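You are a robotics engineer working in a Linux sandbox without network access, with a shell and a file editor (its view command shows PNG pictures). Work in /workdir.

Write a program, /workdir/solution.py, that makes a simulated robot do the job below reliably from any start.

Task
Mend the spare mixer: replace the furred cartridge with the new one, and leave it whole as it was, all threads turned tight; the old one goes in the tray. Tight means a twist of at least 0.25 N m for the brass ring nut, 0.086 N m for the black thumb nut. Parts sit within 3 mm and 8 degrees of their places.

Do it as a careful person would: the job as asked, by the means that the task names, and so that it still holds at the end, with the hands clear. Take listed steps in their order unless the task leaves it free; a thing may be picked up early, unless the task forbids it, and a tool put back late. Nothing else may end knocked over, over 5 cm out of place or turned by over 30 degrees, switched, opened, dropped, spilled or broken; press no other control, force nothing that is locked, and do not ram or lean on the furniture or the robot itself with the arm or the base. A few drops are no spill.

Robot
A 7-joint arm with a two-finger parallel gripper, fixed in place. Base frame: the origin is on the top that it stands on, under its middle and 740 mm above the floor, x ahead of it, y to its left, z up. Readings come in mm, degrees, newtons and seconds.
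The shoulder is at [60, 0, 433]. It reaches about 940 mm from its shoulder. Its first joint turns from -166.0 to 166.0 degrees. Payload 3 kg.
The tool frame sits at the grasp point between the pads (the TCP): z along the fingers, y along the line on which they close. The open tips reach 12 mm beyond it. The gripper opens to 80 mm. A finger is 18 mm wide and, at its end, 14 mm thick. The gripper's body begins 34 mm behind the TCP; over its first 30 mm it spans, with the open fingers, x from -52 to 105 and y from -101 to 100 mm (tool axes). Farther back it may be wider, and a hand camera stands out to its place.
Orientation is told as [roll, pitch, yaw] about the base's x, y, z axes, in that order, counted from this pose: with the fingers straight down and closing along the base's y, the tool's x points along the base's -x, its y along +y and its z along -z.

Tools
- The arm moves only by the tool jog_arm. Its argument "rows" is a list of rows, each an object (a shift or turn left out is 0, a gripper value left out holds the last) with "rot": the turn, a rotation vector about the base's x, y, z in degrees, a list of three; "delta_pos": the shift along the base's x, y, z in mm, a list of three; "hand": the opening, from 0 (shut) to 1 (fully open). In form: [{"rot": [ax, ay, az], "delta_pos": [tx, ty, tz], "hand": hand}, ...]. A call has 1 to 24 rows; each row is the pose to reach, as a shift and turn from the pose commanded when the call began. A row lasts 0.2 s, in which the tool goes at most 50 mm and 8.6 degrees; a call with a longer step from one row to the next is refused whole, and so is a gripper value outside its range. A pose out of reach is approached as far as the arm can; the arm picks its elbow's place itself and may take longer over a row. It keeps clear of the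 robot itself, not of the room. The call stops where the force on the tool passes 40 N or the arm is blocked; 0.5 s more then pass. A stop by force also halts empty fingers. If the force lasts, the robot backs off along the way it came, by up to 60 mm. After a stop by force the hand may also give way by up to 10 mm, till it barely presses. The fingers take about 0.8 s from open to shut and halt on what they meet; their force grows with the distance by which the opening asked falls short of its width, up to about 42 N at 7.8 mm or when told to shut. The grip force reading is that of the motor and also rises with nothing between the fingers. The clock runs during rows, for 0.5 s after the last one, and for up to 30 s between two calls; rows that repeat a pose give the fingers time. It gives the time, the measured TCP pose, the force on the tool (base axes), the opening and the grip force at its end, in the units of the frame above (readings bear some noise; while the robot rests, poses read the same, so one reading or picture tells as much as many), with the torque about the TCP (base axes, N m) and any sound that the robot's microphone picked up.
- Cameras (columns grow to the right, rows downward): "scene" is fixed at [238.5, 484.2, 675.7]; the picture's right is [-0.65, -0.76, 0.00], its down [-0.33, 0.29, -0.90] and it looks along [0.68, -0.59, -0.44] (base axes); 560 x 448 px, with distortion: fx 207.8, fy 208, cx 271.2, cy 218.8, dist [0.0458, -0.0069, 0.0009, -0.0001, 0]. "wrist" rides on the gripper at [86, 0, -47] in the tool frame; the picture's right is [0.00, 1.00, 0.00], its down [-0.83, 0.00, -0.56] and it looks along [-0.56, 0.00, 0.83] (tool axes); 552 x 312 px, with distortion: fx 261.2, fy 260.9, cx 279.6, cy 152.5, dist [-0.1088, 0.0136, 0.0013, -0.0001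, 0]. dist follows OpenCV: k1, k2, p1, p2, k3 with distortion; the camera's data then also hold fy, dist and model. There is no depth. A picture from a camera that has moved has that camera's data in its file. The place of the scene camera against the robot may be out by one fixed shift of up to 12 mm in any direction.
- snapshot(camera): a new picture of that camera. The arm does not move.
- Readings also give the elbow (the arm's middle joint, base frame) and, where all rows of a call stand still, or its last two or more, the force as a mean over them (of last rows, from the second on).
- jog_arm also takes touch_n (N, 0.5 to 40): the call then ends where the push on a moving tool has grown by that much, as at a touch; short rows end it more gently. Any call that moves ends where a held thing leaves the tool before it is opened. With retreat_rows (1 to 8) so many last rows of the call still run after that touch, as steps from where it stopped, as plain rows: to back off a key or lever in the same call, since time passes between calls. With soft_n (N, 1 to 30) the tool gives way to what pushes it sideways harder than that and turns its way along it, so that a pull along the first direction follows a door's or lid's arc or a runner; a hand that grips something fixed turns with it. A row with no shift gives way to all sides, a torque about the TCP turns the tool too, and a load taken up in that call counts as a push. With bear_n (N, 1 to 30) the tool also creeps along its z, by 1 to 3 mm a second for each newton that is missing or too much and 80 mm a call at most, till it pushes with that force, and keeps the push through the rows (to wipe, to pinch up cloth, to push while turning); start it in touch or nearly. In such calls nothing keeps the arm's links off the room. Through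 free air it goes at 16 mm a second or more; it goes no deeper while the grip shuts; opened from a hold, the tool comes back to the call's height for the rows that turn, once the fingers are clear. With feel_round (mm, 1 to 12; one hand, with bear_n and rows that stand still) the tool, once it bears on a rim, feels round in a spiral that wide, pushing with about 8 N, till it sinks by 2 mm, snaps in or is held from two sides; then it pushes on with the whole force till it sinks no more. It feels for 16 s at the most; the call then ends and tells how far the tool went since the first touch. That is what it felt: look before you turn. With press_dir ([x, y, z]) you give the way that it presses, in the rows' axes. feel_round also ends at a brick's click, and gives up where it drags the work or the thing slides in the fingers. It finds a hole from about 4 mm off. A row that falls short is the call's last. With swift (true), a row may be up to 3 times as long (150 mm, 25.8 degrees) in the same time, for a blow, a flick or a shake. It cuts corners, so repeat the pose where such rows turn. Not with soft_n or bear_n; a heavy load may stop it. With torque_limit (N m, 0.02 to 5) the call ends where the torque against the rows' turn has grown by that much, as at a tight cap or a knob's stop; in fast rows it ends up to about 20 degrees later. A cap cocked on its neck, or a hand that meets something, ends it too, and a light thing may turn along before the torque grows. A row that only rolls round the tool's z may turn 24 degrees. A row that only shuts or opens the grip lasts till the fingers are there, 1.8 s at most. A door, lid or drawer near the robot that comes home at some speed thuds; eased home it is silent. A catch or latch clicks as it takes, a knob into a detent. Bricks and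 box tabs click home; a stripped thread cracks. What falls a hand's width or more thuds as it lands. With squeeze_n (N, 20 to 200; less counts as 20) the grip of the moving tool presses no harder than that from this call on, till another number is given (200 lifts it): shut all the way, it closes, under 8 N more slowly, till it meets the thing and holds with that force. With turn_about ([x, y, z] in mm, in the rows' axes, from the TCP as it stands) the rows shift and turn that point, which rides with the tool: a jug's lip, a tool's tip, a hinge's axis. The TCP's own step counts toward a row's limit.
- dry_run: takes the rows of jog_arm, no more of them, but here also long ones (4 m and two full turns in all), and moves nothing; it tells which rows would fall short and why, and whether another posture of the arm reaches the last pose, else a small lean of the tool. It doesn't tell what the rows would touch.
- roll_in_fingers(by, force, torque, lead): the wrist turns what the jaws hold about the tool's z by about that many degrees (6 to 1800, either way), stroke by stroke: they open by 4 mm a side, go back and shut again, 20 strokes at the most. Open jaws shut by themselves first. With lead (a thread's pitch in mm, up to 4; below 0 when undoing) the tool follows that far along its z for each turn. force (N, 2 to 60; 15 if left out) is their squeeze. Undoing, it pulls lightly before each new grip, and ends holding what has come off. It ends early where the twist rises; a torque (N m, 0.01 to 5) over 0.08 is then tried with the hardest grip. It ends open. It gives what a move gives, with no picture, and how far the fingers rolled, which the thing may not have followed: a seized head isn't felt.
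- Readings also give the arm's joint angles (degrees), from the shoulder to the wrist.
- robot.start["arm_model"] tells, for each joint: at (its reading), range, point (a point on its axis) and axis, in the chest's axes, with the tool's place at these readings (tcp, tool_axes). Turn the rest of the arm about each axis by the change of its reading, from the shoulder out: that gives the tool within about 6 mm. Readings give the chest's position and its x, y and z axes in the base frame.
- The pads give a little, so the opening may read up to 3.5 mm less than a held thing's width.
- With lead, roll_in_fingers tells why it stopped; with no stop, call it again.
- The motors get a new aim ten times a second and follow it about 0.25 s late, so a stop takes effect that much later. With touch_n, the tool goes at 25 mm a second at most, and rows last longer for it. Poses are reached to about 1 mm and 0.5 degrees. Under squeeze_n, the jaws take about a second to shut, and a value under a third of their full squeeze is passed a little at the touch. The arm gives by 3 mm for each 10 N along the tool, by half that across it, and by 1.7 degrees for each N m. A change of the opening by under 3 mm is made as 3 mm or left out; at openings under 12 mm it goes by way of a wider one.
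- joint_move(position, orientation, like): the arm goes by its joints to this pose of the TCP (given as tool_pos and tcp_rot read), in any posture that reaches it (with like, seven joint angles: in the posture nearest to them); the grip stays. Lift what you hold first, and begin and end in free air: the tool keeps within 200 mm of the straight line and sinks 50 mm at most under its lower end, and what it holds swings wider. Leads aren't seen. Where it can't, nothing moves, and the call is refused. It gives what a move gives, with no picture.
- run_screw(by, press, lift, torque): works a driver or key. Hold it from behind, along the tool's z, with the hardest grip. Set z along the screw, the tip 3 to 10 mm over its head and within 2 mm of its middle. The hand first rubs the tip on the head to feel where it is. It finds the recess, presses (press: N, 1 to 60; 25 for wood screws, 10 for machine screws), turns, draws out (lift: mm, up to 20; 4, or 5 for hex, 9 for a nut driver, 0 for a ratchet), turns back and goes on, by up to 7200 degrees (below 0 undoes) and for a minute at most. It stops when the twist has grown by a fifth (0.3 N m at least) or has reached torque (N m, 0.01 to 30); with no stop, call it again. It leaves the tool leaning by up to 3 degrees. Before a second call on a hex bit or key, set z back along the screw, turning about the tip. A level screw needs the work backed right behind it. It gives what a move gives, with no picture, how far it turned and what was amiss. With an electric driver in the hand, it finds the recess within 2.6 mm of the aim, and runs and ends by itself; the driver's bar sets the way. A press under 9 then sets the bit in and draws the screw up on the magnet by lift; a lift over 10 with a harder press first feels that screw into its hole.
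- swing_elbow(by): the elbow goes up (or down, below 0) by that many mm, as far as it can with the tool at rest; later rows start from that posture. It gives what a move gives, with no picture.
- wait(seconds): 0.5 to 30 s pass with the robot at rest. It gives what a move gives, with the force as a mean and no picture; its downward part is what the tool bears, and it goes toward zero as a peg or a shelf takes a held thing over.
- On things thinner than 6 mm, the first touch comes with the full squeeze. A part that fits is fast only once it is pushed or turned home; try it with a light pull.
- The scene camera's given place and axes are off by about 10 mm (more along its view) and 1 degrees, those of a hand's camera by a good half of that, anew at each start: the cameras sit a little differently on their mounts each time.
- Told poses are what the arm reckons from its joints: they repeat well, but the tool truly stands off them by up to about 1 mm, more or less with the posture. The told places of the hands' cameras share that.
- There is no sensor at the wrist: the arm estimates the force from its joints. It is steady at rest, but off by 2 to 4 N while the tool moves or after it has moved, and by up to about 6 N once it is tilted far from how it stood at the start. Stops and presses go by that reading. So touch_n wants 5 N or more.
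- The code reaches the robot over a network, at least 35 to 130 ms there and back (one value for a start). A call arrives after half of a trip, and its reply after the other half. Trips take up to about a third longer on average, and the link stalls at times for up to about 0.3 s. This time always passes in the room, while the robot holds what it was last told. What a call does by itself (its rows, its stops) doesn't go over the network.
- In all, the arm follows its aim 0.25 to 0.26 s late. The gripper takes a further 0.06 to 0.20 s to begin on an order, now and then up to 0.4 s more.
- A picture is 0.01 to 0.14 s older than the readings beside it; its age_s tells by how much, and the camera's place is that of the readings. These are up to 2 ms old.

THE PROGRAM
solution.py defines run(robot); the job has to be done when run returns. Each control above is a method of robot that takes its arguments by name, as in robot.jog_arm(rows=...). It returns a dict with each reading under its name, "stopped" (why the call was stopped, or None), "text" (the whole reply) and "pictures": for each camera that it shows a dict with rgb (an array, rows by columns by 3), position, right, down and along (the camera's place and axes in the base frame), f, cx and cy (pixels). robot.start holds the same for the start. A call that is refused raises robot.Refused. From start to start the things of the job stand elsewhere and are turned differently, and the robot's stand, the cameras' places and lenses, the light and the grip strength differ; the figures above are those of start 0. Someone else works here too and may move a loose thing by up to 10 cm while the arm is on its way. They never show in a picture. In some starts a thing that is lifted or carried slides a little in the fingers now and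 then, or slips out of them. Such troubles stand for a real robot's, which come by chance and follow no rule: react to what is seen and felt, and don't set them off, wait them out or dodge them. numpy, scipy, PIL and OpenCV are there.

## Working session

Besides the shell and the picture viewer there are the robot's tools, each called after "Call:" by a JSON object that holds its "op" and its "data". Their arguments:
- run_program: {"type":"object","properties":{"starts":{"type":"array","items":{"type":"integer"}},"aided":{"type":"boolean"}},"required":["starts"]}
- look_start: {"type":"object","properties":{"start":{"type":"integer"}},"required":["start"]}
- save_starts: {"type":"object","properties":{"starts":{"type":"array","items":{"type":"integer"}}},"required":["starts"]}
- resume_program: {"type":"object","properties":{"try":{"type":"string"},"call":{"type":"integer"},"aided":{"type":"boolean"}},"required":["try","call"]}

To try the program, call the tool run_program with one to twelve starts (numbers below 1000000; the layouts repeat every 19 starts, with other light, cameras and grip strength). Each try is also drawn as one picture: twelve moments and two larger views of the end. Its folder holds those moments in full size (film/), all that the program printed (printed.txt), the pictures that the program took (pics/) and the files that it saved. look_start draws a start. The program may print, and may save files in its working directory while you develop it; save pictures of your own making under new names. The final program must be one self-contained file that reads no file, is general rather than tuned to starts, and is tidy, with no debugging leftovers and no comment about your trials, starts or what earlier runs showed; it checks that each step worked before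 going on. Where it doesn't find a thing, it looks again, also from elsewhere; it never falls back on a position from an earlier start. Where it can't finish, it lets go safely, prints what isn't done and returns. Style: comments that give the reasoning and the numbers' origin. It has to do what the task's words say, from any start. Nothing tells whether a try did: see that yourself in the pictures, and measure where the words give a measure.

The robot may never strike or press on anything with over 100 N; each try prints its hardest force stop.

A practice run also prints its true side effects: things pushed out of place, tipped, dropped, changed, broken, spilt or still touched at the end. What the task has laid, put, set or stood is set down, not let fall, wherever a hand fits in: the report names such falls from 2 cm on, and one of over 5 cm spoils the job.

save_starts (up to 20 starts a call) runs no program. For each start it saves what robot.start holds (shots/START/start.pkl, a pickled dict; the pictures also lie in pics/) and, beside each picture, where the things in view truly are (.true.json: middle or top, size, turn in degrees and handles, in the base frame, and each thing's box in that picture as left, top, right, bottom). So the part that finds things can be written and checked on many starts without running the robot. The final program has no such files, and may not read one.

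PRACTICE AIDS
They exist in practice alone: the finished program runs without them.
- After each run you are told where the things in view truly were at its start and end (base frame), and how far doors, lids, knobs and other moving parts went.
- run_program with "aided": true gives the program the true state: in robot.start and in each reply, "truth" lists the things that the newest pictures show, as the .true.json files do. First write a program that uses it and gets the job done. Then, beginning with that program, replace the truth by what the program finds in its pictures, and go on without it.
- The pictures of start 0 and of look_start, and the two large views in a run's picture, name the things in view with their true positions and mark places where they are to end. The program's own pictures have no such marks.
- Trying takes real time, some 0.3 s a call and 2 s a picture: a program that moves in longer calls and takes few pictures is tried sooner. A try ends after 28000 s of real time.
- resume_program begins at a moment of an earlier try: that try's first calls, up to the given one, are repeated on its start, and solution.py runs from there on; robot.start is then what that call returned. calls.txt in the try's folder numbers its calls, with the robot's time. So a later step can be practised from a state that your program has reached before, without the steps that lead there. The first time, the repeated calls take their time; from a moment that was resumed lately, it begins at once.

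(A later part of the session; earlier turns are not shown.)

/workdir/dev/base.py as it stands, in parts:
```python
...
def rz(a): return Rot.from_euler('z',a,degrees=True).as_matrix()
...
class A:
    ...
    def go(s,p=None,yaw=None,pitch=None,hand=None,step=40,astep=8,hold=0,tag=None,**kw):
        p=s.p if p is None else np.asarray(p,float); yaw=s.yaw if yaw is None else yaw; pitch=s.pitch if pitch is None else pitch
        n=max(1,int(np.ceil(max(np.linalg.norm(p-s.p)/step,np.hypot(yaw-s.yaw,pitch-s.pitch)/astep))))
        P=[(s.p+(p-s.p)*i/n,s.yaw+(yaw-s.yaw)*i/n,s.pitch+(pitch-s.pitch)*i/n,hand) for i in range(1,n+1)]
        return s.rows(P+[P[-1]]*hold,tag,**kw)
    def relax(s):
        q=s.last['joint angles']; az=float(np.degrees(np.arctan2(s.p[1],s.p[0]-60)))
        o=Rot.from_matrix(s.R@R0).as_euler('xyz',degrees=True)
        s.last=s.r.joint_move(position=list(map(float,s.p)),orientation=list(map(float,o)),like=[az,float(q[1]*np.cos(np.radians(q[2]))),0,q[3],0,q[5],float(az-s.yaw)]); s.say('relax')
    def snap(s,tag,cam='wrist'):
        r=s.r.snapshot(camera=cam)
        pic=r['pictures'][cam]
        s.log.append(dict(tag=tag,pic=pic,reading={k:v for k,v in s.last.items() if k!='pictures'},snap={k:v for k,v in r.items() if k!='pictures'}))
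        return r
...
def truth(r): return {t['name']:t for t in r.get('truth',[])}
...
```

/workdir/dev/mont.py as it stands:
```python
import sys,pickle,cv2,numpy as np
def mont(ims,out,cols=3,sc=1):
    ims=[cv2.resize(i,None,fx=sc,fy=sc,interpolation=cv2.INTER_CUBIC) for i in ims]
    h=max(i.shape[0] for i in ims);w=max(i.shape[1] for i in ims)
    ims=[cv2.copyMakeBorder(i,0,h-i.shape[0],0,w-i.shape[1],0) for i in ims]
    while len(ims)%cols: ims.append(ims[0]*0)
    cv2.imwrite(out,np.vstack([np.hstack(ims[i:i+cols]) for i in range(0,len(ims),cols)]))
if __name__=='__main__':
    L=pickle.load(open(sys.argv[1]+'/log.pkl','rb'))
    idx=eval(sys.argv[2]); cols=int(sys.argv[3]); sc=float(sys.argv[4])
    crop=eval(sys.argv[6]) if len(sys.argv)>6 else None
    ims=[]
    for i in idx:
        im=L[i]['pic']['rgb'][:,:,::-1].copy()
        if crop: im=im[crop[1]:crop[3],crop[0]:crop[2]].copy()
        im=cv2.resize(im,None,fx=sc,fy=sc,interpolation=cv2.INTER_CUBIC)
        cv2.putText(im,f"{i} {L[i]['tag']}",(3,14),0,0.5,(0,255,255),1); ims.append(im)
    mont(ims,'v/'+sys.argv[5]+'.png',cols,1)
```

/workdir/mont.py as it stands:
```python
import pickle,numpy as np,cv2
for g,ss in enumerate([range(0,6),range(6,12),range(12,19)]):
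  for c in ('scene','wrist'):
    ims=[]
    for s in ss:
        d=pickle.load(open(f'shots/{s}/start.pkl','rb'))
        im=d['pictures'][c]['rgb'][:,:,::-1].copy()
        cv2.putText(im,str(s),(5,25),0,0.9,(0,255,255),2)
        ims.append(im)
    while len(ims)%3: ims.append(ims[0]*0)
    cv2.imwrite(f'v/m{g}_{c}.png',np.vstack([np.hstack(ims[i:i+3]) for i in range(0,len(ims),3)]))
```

Call:
{"op": "resume_program", "data": {"try": "010_start3", "call": 389, "aided": true}}

```text
start 3: the program ran to its end; ended at 575 s after 35 calls; force stops 0; side effects: mixer knob is still touched; picture: runs/011_start3/film.png
truly, at the start (base frame, mm): new cartridge middle [426.0, 528.0, 40.0], turned 115.0 degrees; chrome tap lever middle [290.0, 403.0, 161.0], turned 90.0 degrees; chrome collar middle [290.0, 370.0, 127.0], turned 90.0 degrees; black thumb nut middle [290.0, 370.0, 174.0], turned 90.0 degrees; tray top [290.0, 645.0, 14.0], turned 90.0 degrees; spare mixer middle [290.0, 401.0, 67.0], turned 90.0 degrees; tap parts board middle [290.0, 400.0, 5.0], turned 90.0 degrees; tap leaflet middle [-61.0, 491.0, 133.0], turned 80.0 degrees; tray middle [290.0, 645.0, 24.0], turned 90.0 degrees
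truly, at the end (base frame, mm): chrome tap lever middle [292.0, 404.0, 161.0], turned 86.0 degrees; chrome collar middle [290.0, 370.0, 127.0], turned 90.0 degrees; black thumb nut middle [290.0, 370.0, 174.0], turned -166.0 degrees; furred cartridge middle [290.0, 647.0, 54.0], turned 90.0 degrees; tray top [290.0, 645.0, 14.0], turned 90.0 degrees; spare mixer middle [290.0, 401.0, 67.0], turned 90.0 degrees; tap parts board middle [290.0, 400.0, 5.0], turned 90.0 degrees; tray middle [290.0, 645.0, 24.0], turned 90.0 degrees; tap leaflet middle [-61.0, 491.0, 133.0], turned 80.0 degrees
0.1 ['time_s: 508.6', 'tcp_rot: [0.0, 0.0, 147.4]', 'ft_torque: [0.3, 0.02, -0.22]', 'opening: 27.0', 'fingers rolled: 0.0', 'strokes: 2', 'stopped: the twist at the wrist rose to the torque asked for']
      T black thumb nut [290.0, 370.0, 174.0] [18.0, 18.0, 14.0] yaw -163.0 tilt 0 [167.0, 181.0]
0.14 ['time_s: 520.2', 'tcp_rot: [0.0, 0.1, 143.7]', 'ft_torque: [0.19, 0.02, 0.07]', 'opening: 27.0', 'fingers rolled: 2.0', 'strokes: 2', 'stopped: the twist at the wrist rose to the torque asked for']
      T black thumb nut [290.0, 370.0, 174.0] [18.0, 18.0, 14.0] yaw -163.0 tilt 0 [167.0, 181.0]
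0.18 ['time_s: 528.8', 'tcp_rot: [0.0, -0.1, 83.6]', 'ft_torque: [0.25, 0.27, -0.08]', 'opening: 27.3', 'fingers rolled: 60.0', 'strokes: 1']
      T black thumb nut [290.0, 370.0, 174.0] [18.0, 18.0, 14.0] yaw -163.0 tilt 0 [167.0, 181.0]
0.24 ['time_s: 537.0', 'tcp_rot: [0.0, -0.3, 23.5]', 'ft_torque: [0.08, 0.23, -0.29]', 'opening: 28.1', 'fingers rolled: 60.0', 'strokes: 1']
      T black thumb nut [290.0, 370.0, 174.0] [18.0, 18.0, 14.0] yaw -163.0 tilt 0 [167.0, 181.0]
0.3 ['time_s: 543.7', 'tcp_rot: [0.0, -0.1, -36.4]', 'ft_torque: [0.44, 0.22, -0.04]', 'opening: 28.1', 'fingers rolled: 60.0', 'strokes: 1']
      T black thumb nut [290.0, 370.0, 174.0] [18.0, 18.0, 14.0] yaw -164.0 tilt 0 [167.0, 181.0]
0.5 ['time_s: 557.5', 'tcp_rot: [0.0, -0.3, -35.4]', 'ft_torque: [0.3, 0.04, -0.1]', 'opening: 28.1', 'fingers rolled: 60.0', 'strokes: 2']
      T black thumb nut [290.0, 370.0, 174.0] [18.0, 18.0, 14.0] yaw -164.0 tilt 0 [167.0, 181.0]
146 146.4 0.21 16.5 37.9 -164.0 86.0 None
142 142.1 0.1 16.7 38.1 -164.0 86.0 None
138 138.3 0.09 17.0 37.9 -165.0 86.0 None
134 134.3 0.19 17.0 37.6 -166.0 86.0 None
130 130.3 0.11 17.0 37.7 -166.0 86.0 None
126 126.2 -0.09 17.0 38.1 -166.0 86.0 None
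122 122.1 -0.28 17.0 37.9 -166.0 86.0 None
118 117.9 0.06 17.0 38.2 -166.0 86.0 None
114 114.0 -0.18 16.7 38.3 -166.0 86.0 None
```

```bash
cd /workdir; R=$(ls -d runs/* | tail -1); head -c -1900 $R/printed.txt;  tail -1 $R/calls.txt
```

```text
0.1 ['time_s: 508.6', 'tcp_rot: [0.0, 0.0424 574.7 s snapshot
```

```bash
cd /workdir
cat > dev/top.py <<'E'
import pickle,numpy as np,cv2,json,sys
sys.path.insert(0,'dev')
from mont import mont
def proj(p,X):
    R=np.array([p['right'],p['down'],p['along']]); c=(X-p['position'])@R.T
    x=c[...,0]/c[...,2];y=c[...,1]/c[...,2];r=x*x+y*y;k1,k2,p1,p2,k3=p['dist'];g=1+k1*r+k2*r*r
    u=p['f']*(x*g+2*p1*x*y+p2*(r+2*x*x))+p['cx'];v=p['fy']*(y*g+p1*(r+2*y*y)+2*p2*x*y)+p['cy']
    bad=(c[...,2]<1)|(r>3.5);u[bad]=-9;return u.astype('f4'),v.astype('f4')
ims=[]
for s in (1,6,9,12,13,14):
    p=pickle.load(open(f'shots/{s}/start.pkl','rb'))['pictures']['scene']
    X,Y=np.meshgrid(np.arange(-300,400,1.5),np.arange(350,-350,-1.5))
    im=cv2.remap(p['rgb'][:,:,::-1],*proj(p,np.dstack([X,Y,X*0+100])),1)
    im=(255*(im/255)**.6).astype('u1')
    for g in range(-300,400,100):
        cv2.line(im,(int((g+300)/1.5),0),(int((g+300)/1.5),999),(0,255,255) if g==0 else (0,160,0),1); cv2.line(im,(0,int((350-g)/1.5)),(999,int((350-g)/1.5)),(0,255,255) if g==0 else (0,160,0),1)
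    ims.append(im)
mont(ims,'v/a.png')
E
python3 dev/top.py
```

```text
(no output)
```

View /workdir/v/a.png

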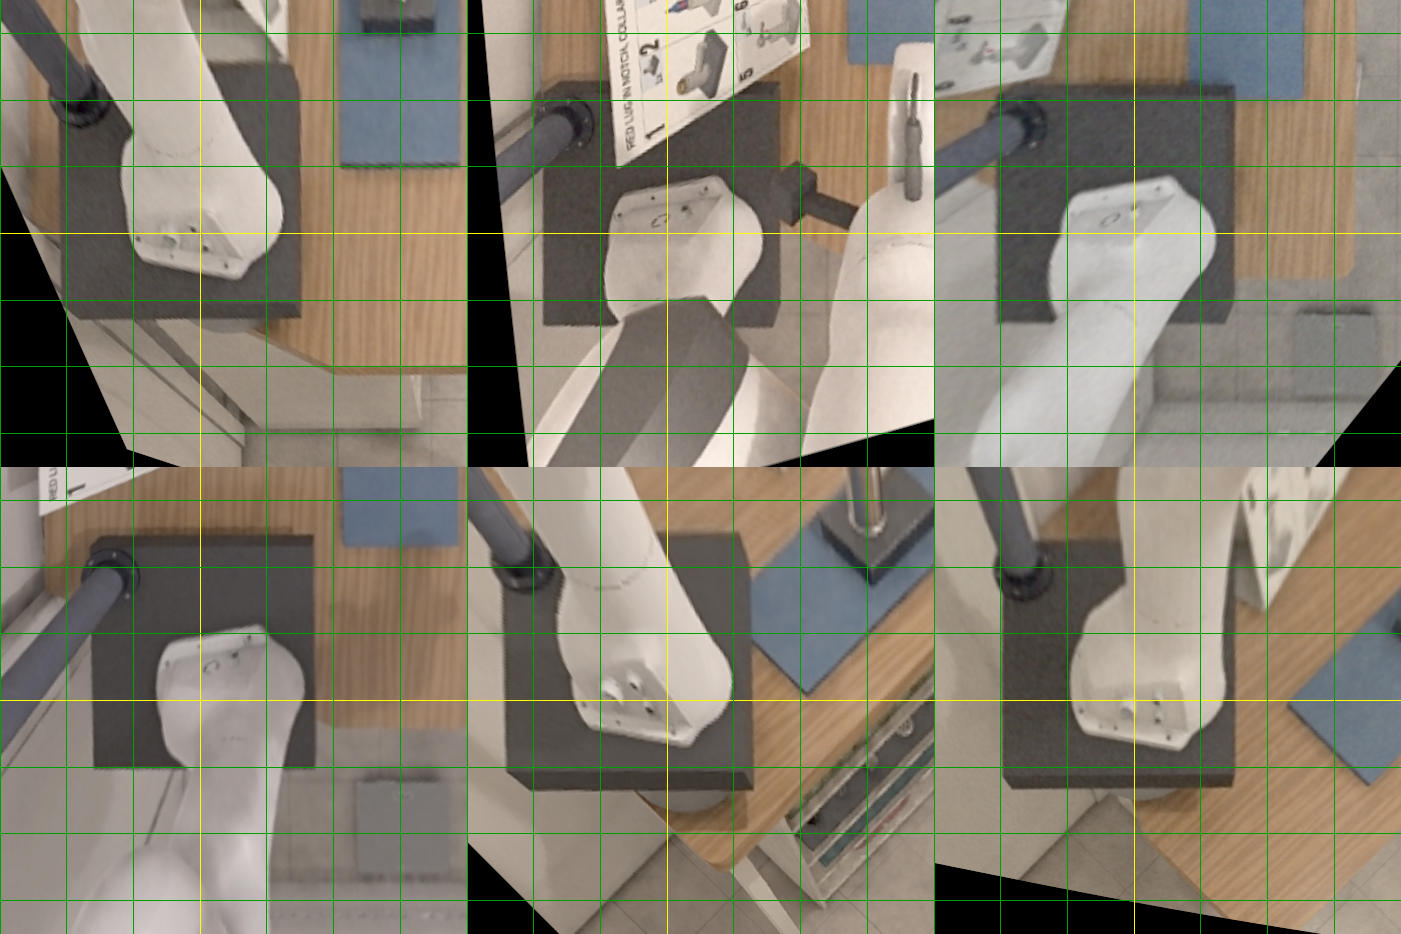

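View /workdir/runs/005_start3/film.png

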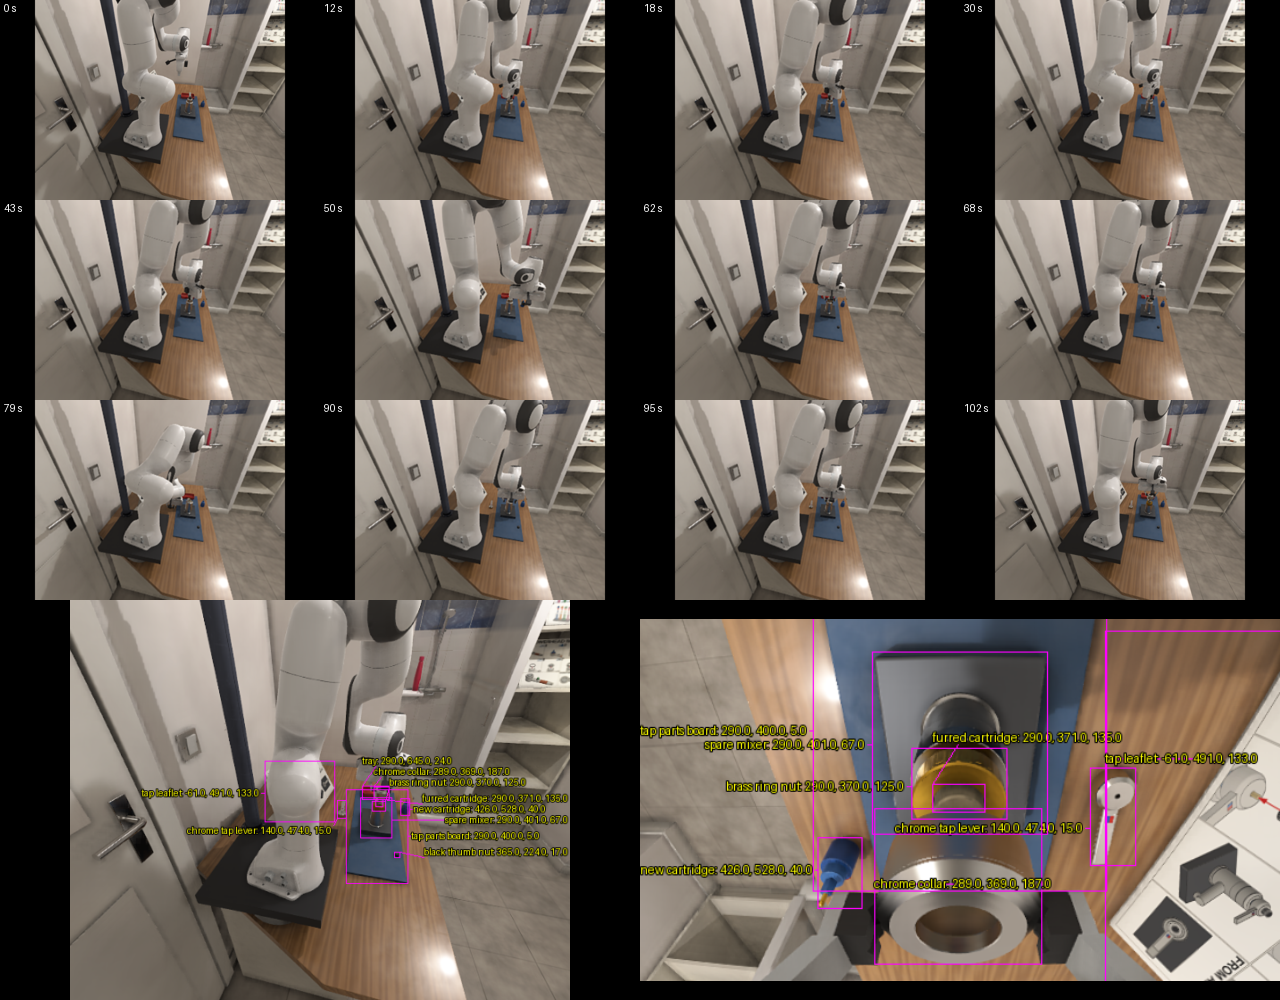

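```bash
cd /workdir && mkdir -p src
cat > dev/e9.py <<'E'
def script(a,robot):
        T=truth(robot.start); rng=np.random.default_rng(int(a.p[0]*10)%1000)
        M=np.array(T['chrome collar']['centre'])*[1,1,0]; by=T['chrome tap lever']['yaw']
        az=np.degrees(np.arctan2(M[1],M[0]-60)); y0=az+45
        B=M+rz(by)@[30,0,0]+np.r_[rng.normal(0,15,2),0]
        a.go(B+Z*450+rz(by-90)@[45,0,0],by-90,34); a.relax(); a.snap('over')
        M=M+np.r_[rng.normal(0,4,2),0]
        a.go(M+Z*310,y0-120,0); a.relax(); a.snap('hi')
        for y in (0,120): a.go(yaw=y0+y,astep=24,hold=1); a.snap('hi')
        a.go(M+Z*210,hold=1); a.snap('lo')
        for y in (0,-120): a.go(yaw=y0+y,astep=24,hold=1); a.snap('lo')
        a.go(M+Z*260,y0); a.relax()
        C=np.array(T['new cartridge']['centre'])*[1,1,0]; y0=np.degrees(np.arctan2(C[1],C[0]-60))+45
        a.go(C+Z*260,y0-120); a.go(C+Z*205+rz(y0-120)@[0,0,0],hold=1); a.snap('cart')
        for y in (0,120): a.go(yaw=y0+y,astep=24,hold=1); a.snap('cart')
        a.go(C+Z*215+rz(y0)@[45,0,0],y0,34,hold=1); a.snap('carttop')
E
cat dev/base.py dev/e9.py | sed "s/; s.say('relax')//" > solution.py
```

```text
(no output)
```

Call:
{"op": "run_program", "data": {"starts": [19,20,21,23,24,25,28,29,30,31], "aided": true}}

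```text
start 19: the program ran to its end; ended at 34 s after 27 calls; force stops 0; side effects: none; picture: runs/012_start19/film.png
truly, at the start (base frame, mm): new cartridge middle [655.0, 203.0, 40.0], turned 30.0 degrees; chrome tap lever middle [490.0, 222.0, 161.0], turned 45.0 degrees; chrome collar middle [467.0, 198.0, 127.0], turned 45.0 degrees; black thumb nut middle [467.0, 198.0, 174.0], turned 45.0 degrees; tray top [661.0, 393.0, 14.0], turned 45.0 degrees; spare mixer middle [489.0, 220.0, 67.0], turned 45.0 degrees; tap parts board middle [488.0, 219.0, 5.0], turned 45.0 degrees
truly, at the end (base frame, mm): new cartridge middle [655.0, 203.0, 40.0], turned 30.0 degrees; chrome tap lever middle [490.0, 222.0, 161.0], turned 45.0 degrees; chrome collar middle [467.0, 198.0, 127.0], turned 45.0 degrees; black thumb nut middle [467.0, 198.0, 174.0], turned 45.0 degrees; tray top [661.0, 393.0, 14.0], turned 45.0 degrees; tray middle [661.0, 393.0, 24.0], turned 45.0 degrees; spare mixer middle [489.0, 220.0, 67.0], turned 45.0 degrees; tap parts board middle [488.0, 219.0, 5.0], turned 45.0 degrees

start 20: the program ran to its end; ended at 32 s after 27 calls; force stops 0; side effects: none; picture: runs/012_start20/film.png
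truly, at the start (base frame, mm): new cartridge middle [441.0, 551.0, 17.0], turned 97.0 degrees; chrome tap lever middle [290.0, 453.0, 161.0], turned 90.0 degrees; chrome collar middle [290.0, 420.0, 127.0], turned 90.0 degrees; black thumb nut middle [290.0, 420.0, 174.0], turned 90.0 degrees; tray top [290.0, 695.0, 14.0], turned 90.0 degrees; spare mixer middle [290.0, 451.0, 67.0], turned 90.0 degrees
truly, at the end (base frame, mm): new cartridge middle [441.0, 551.0, 17.0], turned 97.0 degrees; chrome tap lever middle [290.0, 453.0, 161.0], turned 90.0 degrees; chrome collar middle [290.0, 420.0, 127.0], turned 90.0 degrees; black thumb nut middle [290.0, 420.0, 174.0], turned 90.0 degrees; tray top [290.0, 695.0, 14.0], turned 90.0 degrees; tray middle [290.0, 695.0, 24.0], turned 90.0 degrees; spare mixer middle [290.0, 451.0, 67.0], turned 90.0 degrees; tap parts board middle [290.0, 450.0, 5.0], turned 90.0 degrees; tap leaflet middle [9.0, 550.0, 133.0], turned 89.0 degrees

start 21: the program ran to its end; ended at 33 s after 27 calls; force stops 0; side effects: none; picture: runs/012_start21/film.png
truly, at the start (base frame, mm): new cartridge middle [361.0, 598.0, 40.0], turned 49.0 degrees; chrome tap lever middle [240.0, 503.0, 161.0], turned 90.0 degrees; chrome collar middle [240.0, 470.0, 127.0], turned 90.0 degrees; black thumb nut middle [240.0, 470.0, 174.0], turned 90.0 degrees; tray top [240.0, 745.0, 14.0], turned 90.0 degrees; spare mixer middle [240.0, 501.0, 67.0], turned 90.0 degrees; tap parts board middle [240.0, 500.0, 5.0], turned 90.0 degrees
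truly, at the end (base frame, mm): new cartridge middle [361.0, 598.0, 40.0], turned 49.0 degrees; chrome tap lever middle [240.0, 503.0, 161.0], turned 90.0 degrees; chrome collar middle [240.0, 470.0, 127.0], turned 90.0 degrees; black thumb nut middle [240.0, 470.0, 174.0], turned 90.0 degrees; tray top [240.0, 745.0, 14.0], turned 90.0 degrees; tray middle [240.0, 745.0, 24.0], turned 90.0 degrees; spare mixer middle [240.0, 501.0, 67.0], turned 90.0 degrees; tap parts board middle [240.0, 500.0, 5.0], turned 90.0 degrees

start 23: the program ran to its end; ended at 37 s after 27 calls; force stops 0; side effects: none; picture: runs/012_start23/film.png
truly, at the start (base frame, mm): new cartridge middle [397.0, 558.0, 19.0], turned -89.0 degrees; chrome tap lever middle [240.0, 403.0, 161.0], turned 90.0 degrees; chrome collar middle [240.0, 370.0, 127.0], turned 90.0 degrees; black thumb nut middle [240.0, 370.0, 174.0], turned 90.0 degrees; tray top [240.0, 645.0, 14.0], turned 90.0 degrees; tap leaflet middle [-163.0, 448.0, 133.0], turned 95.0 degrees
truly, at the end (base frame, mm): new cartridge middle [397.0, 558.0, 19.0], turned -89.0 degrees; chrome tap lever middle [240.0, 403.0, 161.0], turned 90.0 degrees; chrome collar middle [240.0, 370.0, 127.0], turned 90.0 degrees; tray middle [240.0, 645.0, 24.0], turned 90.0 degrees; spare mixer middle [240.0, 401.0, 67.0], turned 90.0 degrees; tap parts board middle [240.0, 400.0, 5.0], turned 90.0 degrees

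start 24: the program ran to its end; ended at 34 s after 27 calls; force stops 0; side effects: none; picture: runs/012_start24/film.png
truly, at the start (base frame, mm): new cartridge middle [244.0, 440.0, 50.0], turned 68.0 degrees; chrome tap lever middle [340.0, 453.0, 161.0], turned 90.0 degrees; chrome collar middle [340.0, 420.0, 127.0], turned 90.0 degrees; black thumb nut middle [340.0, 420.0, 174.0], turned 90.0 degrees; tray top [340.0, 695.0, 14.0], turned 90.0 degrees; spare mixer middle [340.0, 451.0, 67.0], turned 90.0 degrees; tap parts board middle [340.0, 450.0, 5.0], turned 90.0 degrees
truly, at the end (base frame, mm): new cartridge middle [244.0, 440.0, 50.0], turned 68.0 degrees; chrome tap lever middle [340.0, 453.0, 161.0], turned 90.0 degrees; chrome collar middle [340.0, 420.0, 127.0], turned 90.0 degrees; black thumb nut middle [340.0, 420.0, 174.0], turned 90.0 degrees; tray top [340.0, 695.0, 14.0], turned 90.0 degrees; spare mixer middle [340.0, 451.0, 67.0], turned 90.0 degrees; tap parts board middle [340.0, 450.0, 5.0], turned 90.0 degrees; tap leaflet middle [-20.0, 458.0, 133.0], turned 72.0 degrees; tray middle [340.0, 695.0, 24.0], turned 90.0 degrees

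start 25: the program crashed; ended at 33 s after 26 calls; force stops 0; side effects: none; picture: runs/012_start25/film.png
truly, at the start (base frame, mm): new cartridge middle [345.0, 637.0, 50.0], turned 27.0 degrees; chrome tap lever middle [340.0, 503.0, 161.0], turned 90.0 degrees; chrome collar middle [340.0, 470.0, 127.0], turned 90.0 degrees; black thumb nut middle [340.0, 470.0, 174.0], turned 90.0 degrees; tray top [340.0, 745.0, 14.0], turned 90.0 degrees; spare mixer middle [340.0, 501.0, 67.0], turned 90.0 degrees
truly, at the end (base frame, mm): new cartridge middle [345.0, 637.0, 50.0], turned 27.0 degrees; chrome tap lever middle [340.0, 503.0, 161.0], turned 90.0 degrees; chrome collar middle [340.0, 470.0, 127.0], turned 90.0 degrees; tray top [340.0, 745.0, 14.0], turned 90.0 degrees; tray middle [340.0, 745.0, 24.0], turned 90.0 degrees; spare mixer middle [340.0, 501.0, 67.0], turned 90.0 degrees; tap parts board middle [340.0, 500.0, 5.0], turned 90.0 degrees; tap leaflet middle [65.0, 443.0, 133.0], turned 94.0 degrees
SHORT |t 33.0 p 328.5 674.2 213.5 r 0.0 31.9 118.3 F 4.1 -2.2 -2.7 T 0.16 0.38 0.03 o 79.9 g 0.1 q3 -0.5 out of reach, approached as far as the arm can: row 16 (row 16: the arm is stretched; shor
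Traceback (most recent call last):
  File "solution.py", line 62, in run
    try: script(a,robot)
         ~~~~~~^^^^^^^^^
  File "solution.py", line 79, in script
    a.go(C+Z*215+rz(y0)@[45,0,0],y0,34,hold=1); a.snap('carttop')
    ~~~~^^^^^^^^^^^^^^^^^^^^^^^^^^^^^^^^^^^^^^
  File "solution.py", line 45, in go
    return s.rows(P+[P[-1]]*hold,tag,**kw)
           ~~~~~~^^^^^^^^^^^^^^^^^^^^^^^^^
  File "solution.py", line 36, in rows
    s.say('SHORT'); raise RuntimeError('short')
                    ^^^^^^^^^^^^^^^^^^^^^^^^^^^
RuntimeError: short

start 28: the program ran to its end; ended at 44 s after 28 calls; force stops 0; side effects: none; picture: runs/012_start28/film.png
truly, at the start (base frame, mm): new cartridge middle [137.0, 584.0, 50.0], turned -155.0 degrees; chrome tap lever middle [140.0, 453.0, 161.0], turned 90.0 degrees; chrome collar middle [140.0, 420.0, 127.0], turned 90.0 degrees; black thumb nut middle [140.0, 420.0, 174.0], turned 90.0 degrees; tray top [140.0, 695.0, 14.0], turned 90.0 degrees; tap leaflet middle [-243.0, 429.0, 133.0], turned 75.0 degrees
truly, at the end (base frame, mm): new cartridge middle [137.0, 584.0, 50.0], turned -155.0 degrees; chrome tap lever middle [140.0, 453.0, 161.0], turned 90.0 degrees; chrome collar middle [140.0, 420.0, 127.0], turned 90.0 degrees; black thumb nut middle [140.0, 420.0, 174.0], turned 90.0 degrees; tray top [140.0, 695.0, 14.0], turned 90.0 degrees; tray middle [140.0, 695.0, 24.0], turned 90.0 degrees; spare mixer middle [140.0, 451.0, 67.0], turned 90.0 degrees; tap parts board middle [140.0, 450.0, 5.0], turned 90.0 degrees; tap leaflet middle [-243.0, 429.0, 133.0], turned 75.0 degrees

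start 29: the program crashed; ended at 32 s after 26 calls; force stops 0; side effects: none; picture: runs/012_start29/film.png
truly, at the start (base frame, mm): new cartridge middle [722.0, 277.0, 40.0], turned 62.0 degrees; chrome tap lever middle [490.0, 222.0, 161.0], turned 45.0 degrees; chrome collar middle [467.0, 198.0, 127.0], turned 45.0 degrees; black thumb nut middle [467.0, 198.0, 174.0], turned 45.0 degrees; tray top [661.0, 393.0, 14.0], turned 45.0 degrees; spare mixer middle [489.0, 220.0, 67.0], turned 45.0 degrees
truly, at the end (base frame, mm): new cartridge middle [722.0, 277.0, 40.0], turned 62.0 degrees; chrome tap lever middle [490.0, 222.0, 161.0], turned 45.0 degrees; chrome collar middle [467.0, 198.0, 127.0], turned 45.0 degrees; black thumb nut middle [467.0, 198.0, 174.0], turned 45.0 degrees; tray top [661.0, 393.0, 14.0], turned 45.0 degrees; tray middle [661.0, 393.0, 24.0], turned 45.0 degrees; spare mixer middle [489.0, 220.0, 67.0], turned 45.0 degrees; tap parts board middle [488.0, 219.0, 5.0], turned 45.0 degrees
SHORT |t 32.2 p 734.5 311.7 213.3 r 0.0 29.8 82.6 F -1.6 1.0 -0.5 T -0.17 -0.14 -0.04 o 80.0 g 0.0 q3 -19.4 out of reach, approached as far as the arm can: row 15 (row 15: the arm is stretched; shor
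Traceback (most recent call last):
  File "solution.py", line 62, in run
    try: script(a,robot)
         ~~~~~~^^^^^^^^^
  File "solution.py", line 79, in script
    a.go(C+Z*215+rz(y0)@[45,0,0],y0,34,hold=1); a.snap('carttop')
    ~~~~^^^^^^^^^^^^^^^^^^^^^^^^^^^^^^^^^^^^^^
  File "solution.py", line 45, in go
    return s.rows(P+[P[-1]]*hold,tag,**kw)
           ~~~~~~^^^^^^^^^^^^^^^^^^^^^^^^^
  File "solution.py", line 36, in rows
    s.say('SHORT'); raise RuntimeError('short')
                    ^^^^^^^^^^^^^^^^^^^^^^^^^^^
RuntimeError: short

start 30: the program ran to its end; ended at 34 s after 27 calls; force stops 0; side effects: none; picture: runs/012_start30/film.png
truly, at the start (base frame, mm): new cartridge middle [510.0, 317.0, 50.0], turned 62.0 degrees; chrome tap lever middle [349.0, 292.0, 161.0], turned 45.0 degrees; chrome collar middle [325.0, 269.0, 127.0], turned 45.0 degrees; black thumb nut middle [325.0, 269.0, 174.0], turned 45.0 degrees; tray top [520.0, 463.0, 14.0], turned 45.0 degrees; spare mixer middle [347.0, 291.0, 67.0], turned 45.0 degrees
truly, at the end (base frame, mm): new cartridge middle [510.0, 317.0, 50.0], turned 62.0 degrees; chrome tap lever middle [349.0, 292.0, 161.0], turned 45.0 degrees; chrome collar middle [325.0, 269.0, 127.0], turned 45.0 degrees; black thumb nut middle [325.0, 269.0, 174.0], turned 45.0 degrees; tray top [520.0, 463.0, 14.0], turned 45.0 degrees; tray middle [520.0, 463.0, 24.0], turned 45.0 degrees; spare mixer middle [347.0, 291.0, 67.0], turned 45.0 degrees; tap parts board middle [346.0, 290.0, 5.0], turned 45.0 degrees

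start 31: the program crashed; ended at 34 s after 26 calls; force stops 0; side effects: none; picture: runs/012_start31/film.png
truly, at the start (base frame, mm): new cartridge middle [439.0, 595.0, 16.0], turned 86.0 degrees; chrome tap lever middle [290.0, 453.0, 161.0], turned 90.0 degrees; chrome collar middle [290.0, 420.0, 127.0], turned 90.0 degrees; black thumb nut middle [290.0, 420.0, 174.0], turned 90.0 degrees; tray top [310.0, 694.0, 14.0], turned -23.0 degrees
truly, at the end (base frame, mm): new cartridge middle [439.0, 595.0, 16.0], turned 86.0 degrees; chrome tap lever middle [290.0, 453.0, 161.0], turned 90.0 degrees; chrome collar middle [290.0, 420.0, 127.0], turned 90.0 degrees; black thumb nut middle [290.0, 420.0, 174.0], turned 90.0 degrees; tray top [310.0, 694.0, 14.0], turned -23.0 degrees; tray middle [310.0, 694.0, 24.0], turned -23.0 degrees; spare mixer middle [290.0, 451.0, 67.0], turned 90.0 degrees; tap parts board middle [290.0, 450.0, 5.0], turned 90.0 degrees
SHORT |t 34.4 p 430.0 634.5 213.8 r -0.1 30.9 113.8 F 1.8 0.8 1.9 T -0.14 0.24 -0.28 o 80.0 g 0.2 q3 -1.1 out of reach, approached as far as the arm can: row 15 (row 15: the arm is stretched; shor
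Traceback (most recent call last):
  File "solution.py", line 62, in run
    try: script(a,robot)
         ~~~~~~^^^^^^^^^
  File "solution.py", line 79, in script
    a.go(C+Z*215+rz(y0)@[45,0,0],y0,34,hold=1); a.snap('carttop')
    ~~~~^^^^^^^^^^^^^^^^^^^^^^^^^^^^^^^^^^^^^^
  File "solution.py", line 45, in go
    return s.rows(P+[P[-1]]*hold,tag,**kw)
           ~~~~~~^^^^^^^^^^^^^^^^^^^^^^^^^
  File "solution.py", line 36, in rows
    s.say('SHORT'); raise RuntimeError('short')
                    ^^^^^^^^^^^^^^^^^^^^^^^^^^^
RuntimeError: short
```

```bash
cd /workdir; ls runs
```

```text
002_start3
003_start3
004_start3
005_start3
006_start3
007_start3
008_start3
009_start3
010_start3
011_start3
012_start19
012_start20
012_start21
012_start23
012_start24
012_start25
012_start28
012_start29
012_start30
012_start31
```

```bash
cd /workdir
python3 dev/mont.py runs/012_start20 '[0,1,2,3,4,5,7,8,9]' 3 1 a
```

```text
(no output)
```

View /workdir/v/a.png

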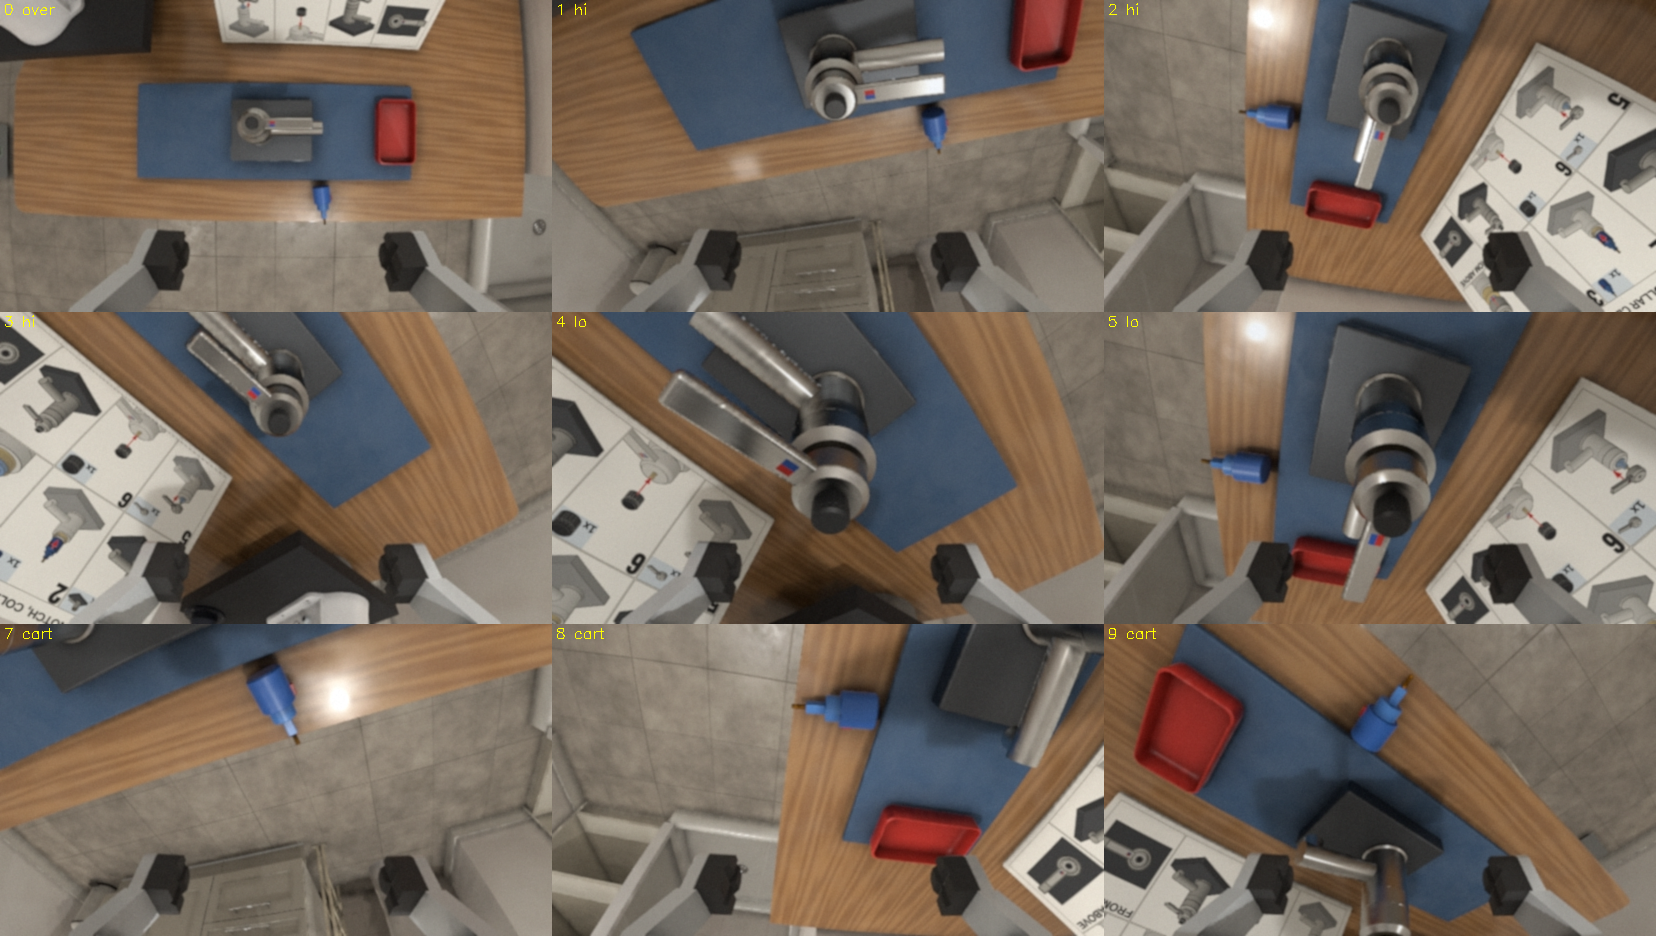

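```bash
cd /workdir && cat > src/a_head.py <<'E'
"""Replace the cartridge of a single-lever mixer.

The mixer is taken apart from the top (thumb nut, lever, collar, ring nut), the
furred cartridge goes into the tray, and it is built up again round the new one
as its leaflet says: red lug in notch, collar clicks on, lever over spout.

Things are found by fitting the edges of simple solid models to the pictures of
the hand camera. Lengths are in mm, angles in degrees, forces in N.
"""
import cv2
import numpy as np
from scipy import ndimage
from scipy.spatial.transform import Rotation

X, Y, Z = np.eye(3)


class Trouble(Exception):
    """A step can't be finished."""


# ------------------------------------------------------------------ geometry

def turn(vector):
    """Rotation matrix of a rotation vector."""
    return Rotation.from_rotvec(vector, degrees=True).as_matrix()


def turn_vector(matrix):
    return Rotation.from_matrix(matrix).as_rotvec(degrees=True)


def wrap(angle):
    return (angle + 180) % 360 - 180


def heading(vector):
    return float(np.degrees(np.arctan2(vector[1], vector[0])))


def towards(angle):
    return np.array([np.cos(np.radians(angle)), np.sin(np.radians(angle)), 0.0])


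def at_height(point, z):
    return np.array([point[0], point[1], z], float)


def apart(a, b):
    """Distance between two points as seen from above."""
    return float(np.hypot(a[0] - b[0], a[1] - b[1]))


class Pose:
    """A frame: origin p, axes in the columns of R."""

    def __init__(self, p=(0, 0, 0), R=None):
        self.p = np.array(p, float)
        self.R = np.eye(3) if R is None else np.array(R, float)

    def __matmul__(self, other):
        return Pose(self.p + self.R @ other.p, self.R @ other.R)

    def inverse(self):
        return Pose(-self.R.T @ self.p, self.R.T)

    def out(self, points):
        """Points of this frame, told in the outer one."""
        return np.asarray(points) @ self.R.T + self.p

    def into(self, points):
        return (np.asarray(points) - self.p) @ self.R

    @property
    def yaw(self):
        return heading(self.R[:, 0])

    @property
    def tilt(self):
        return float(np.degrees(np.arccos(np.clip(self.R[2, 2], -1, 1))))


def upright(point, yaw=0.0):
    return Pose(point, turn(Z * yaw))


class Round:
    """A turned solid about z, given by its (height, radius) corners from foot to top.

    bore is the radius of a hole in its top face.
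    """

    def __init__(self, *corners, bore=0.0, pose=None):
        self.z, self.r = np.array(corners, float).T
        self.bore = bore
        self.pose = pose or Pose()

    def holds(self, points):
        q = self.pose.into(points)
        radius = np.interp(q[..., 2], self.z, self.r, left=0, right=0)
        return np.hypot(q[..., 0], q[..., 1]) < radius - 0.15

    def edges(self, eye, pitch):
        """Points on its rims and on its outline as seen from eye, and their directions."""
        eye = self.pose.into(eye)
        points, ways = [], []
        rims = list(zip(self.z, self.r)) + ([(self.z[-1], self.bore)] if self.bore else [])
        for z, r in rims:
            a = np.linspace(0, 2 * np.pi, max(10, int(2 * np.pi * r / pitch)), endpoint=False)
            points.append(np.c_[r * np.cos(a), r * np.sin(a), np.full(len(a), z)])
            ways.append(np.c_[-np.sin(a), np.cos(a), np.zeros(len(a))])
        for z0, z1, r0, r1 in zip(self.z, self.z[1:], self.r, self.r[1:]):
            if z1 - z0 < 2:
                continue
            # The line of sight grazes a cone where it touches the cone's circle at eye level.
            graze = (r0 + (r1 - r0) * (eye[2] - z0) / (z1 - z0)) / max(np.hypot(*eye[:2]), 1e-6)
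            if abs(graze) < 1:
                for side in (-1, 1):
                    way = towards(heading(eye) + side * np.degrees(np.arccos(graze)))
                    line, along = points_along(r0 * way + z0 * Z, r1 * way + z1 * Z, pitch)
                    points.append(line)
                    ways.append(along)
        return self.pose.out(np.vstack(points)), np.vstack(ways) @ self.pose.R.T


class Block:
    """A box between two corners; blunt is how much of each level edge's end is rounded off."""

    def __init__(self, low, high, blunt=0.0, pose=None):
        self.low, self.high = np.array(low, float), np.array(high, float)
        self.blunt = blunt
        self.pose = pose or Pose()

    def holds(self, points):
        q = self.pose.into(points)
        return np.all((q > self.low + 0.15) & (q < self.high - 0.15), axis=-1)

    def edges(self, eye, pitch):
        lines = []
        for axis in range(2 if self.blunt else 3):
            for corner in np.ndindex(2, 2, 2):
                if not corner[axis]:
                    a = np.where(corner, self.high, self.low)
                    b = a.copy()
                    a[axis], b[axis] = self.low[axis] + self.blunt, self.high[axis] - self.blunt
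                    lines.append(points_along(a, b, pitch))
        points, ways = (np.vstack(part) for part in zip(*lines))
        return self.pose.out(points), ways @ self.pose.R.T


def points_along(a, b, pitch):
    length = np.linalg.norm(b - a)
    n = max(1, int(length / pitch))
    return a + np.outer((np.arange(n) + 0.5) / n, b - a), np.tile((b - a) / length, (n, 1))
E
cat > dev/geo.py <<'E'
import sys,pickle
sys.path.insert(0,'/workdir/dev')
exec(open('/workdir/src/a_head.py').read())
from mont import mont
R0=np.diag([-1.,1,-1])
def toolpose(r): return Pose(r['tool_pos'],Rotation.from_euler('xyz',r['tcp_rot'],degrees=True).as_matrix()@R0)
def campose(p): return Pose(p['position'],np.array([p['right'],p['down'],p['along']]).T)
if __name__=='__main__':
  for run in ('002_start3','005_start3','012_start19','012_start20'):
    L=pickle.load(open(f'runs/{run}/log.pkl','rb'))
    m=[toolpose(l['reading']).inverse()@campose(l['pic']) for l in L]
    P=np.array([x.p for x in m]); Rv=np.array([turn_vector(m[0].R.T@x.R) for x in m])
    print(run,P.mean(0).round(2),P.std(0).round(2),Rv.std(0).round(3),np.mean([x.R for x in m],0).round(4).tolist(),[l['pic']['age_s'] for l in L][:4])
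E
python3 dev/geo.py
```

```text
002_start3 [ 85.94   0.67 -46.5 ] [0.25 0.25 0.23] [0.047 0.057 0.035] [[-0.0018, -0.8269, -0.5624], [1.0, -0.0012, -0.0014], [0.0005, -0.5624, 0.8269]] [0.107, 0.099, 0.102, 0.128]
005_start3 [ 85.84   0.64 -46.6 ] [0.2  0.17 0.23] [0.04  0.025 0.035] [[-0.0015, -0.8268, -0.5625], [1.0, -0.0007, -0.0017], [0.001, -0.5625, 0.8268]] [0.105, 0.129, 0.131, 0.115]
012_start19 [ 85.85   0.66 -46.54] [0.21 0.17 0.12] [0.038 0.055 0.046] [[-0.0005, -0.8268, -0.5625], [1.0, -0.0002, -0.0006], [0.0004, -0.5625, 0.8268]] [0.031, 0.022, 0.034, 0.045]
012_start20 [ 85.9    0.63 -46.56] [0.17 0.14 0.12] [0.032 0.036 0.039] [[-0.0001, -0.8271, -0.5621], [1.0, -0.0004, 0.0004], [-0.0005, -0.5621, 0.8271]] [0.05, 0.04, 0.054, 0.025]
```

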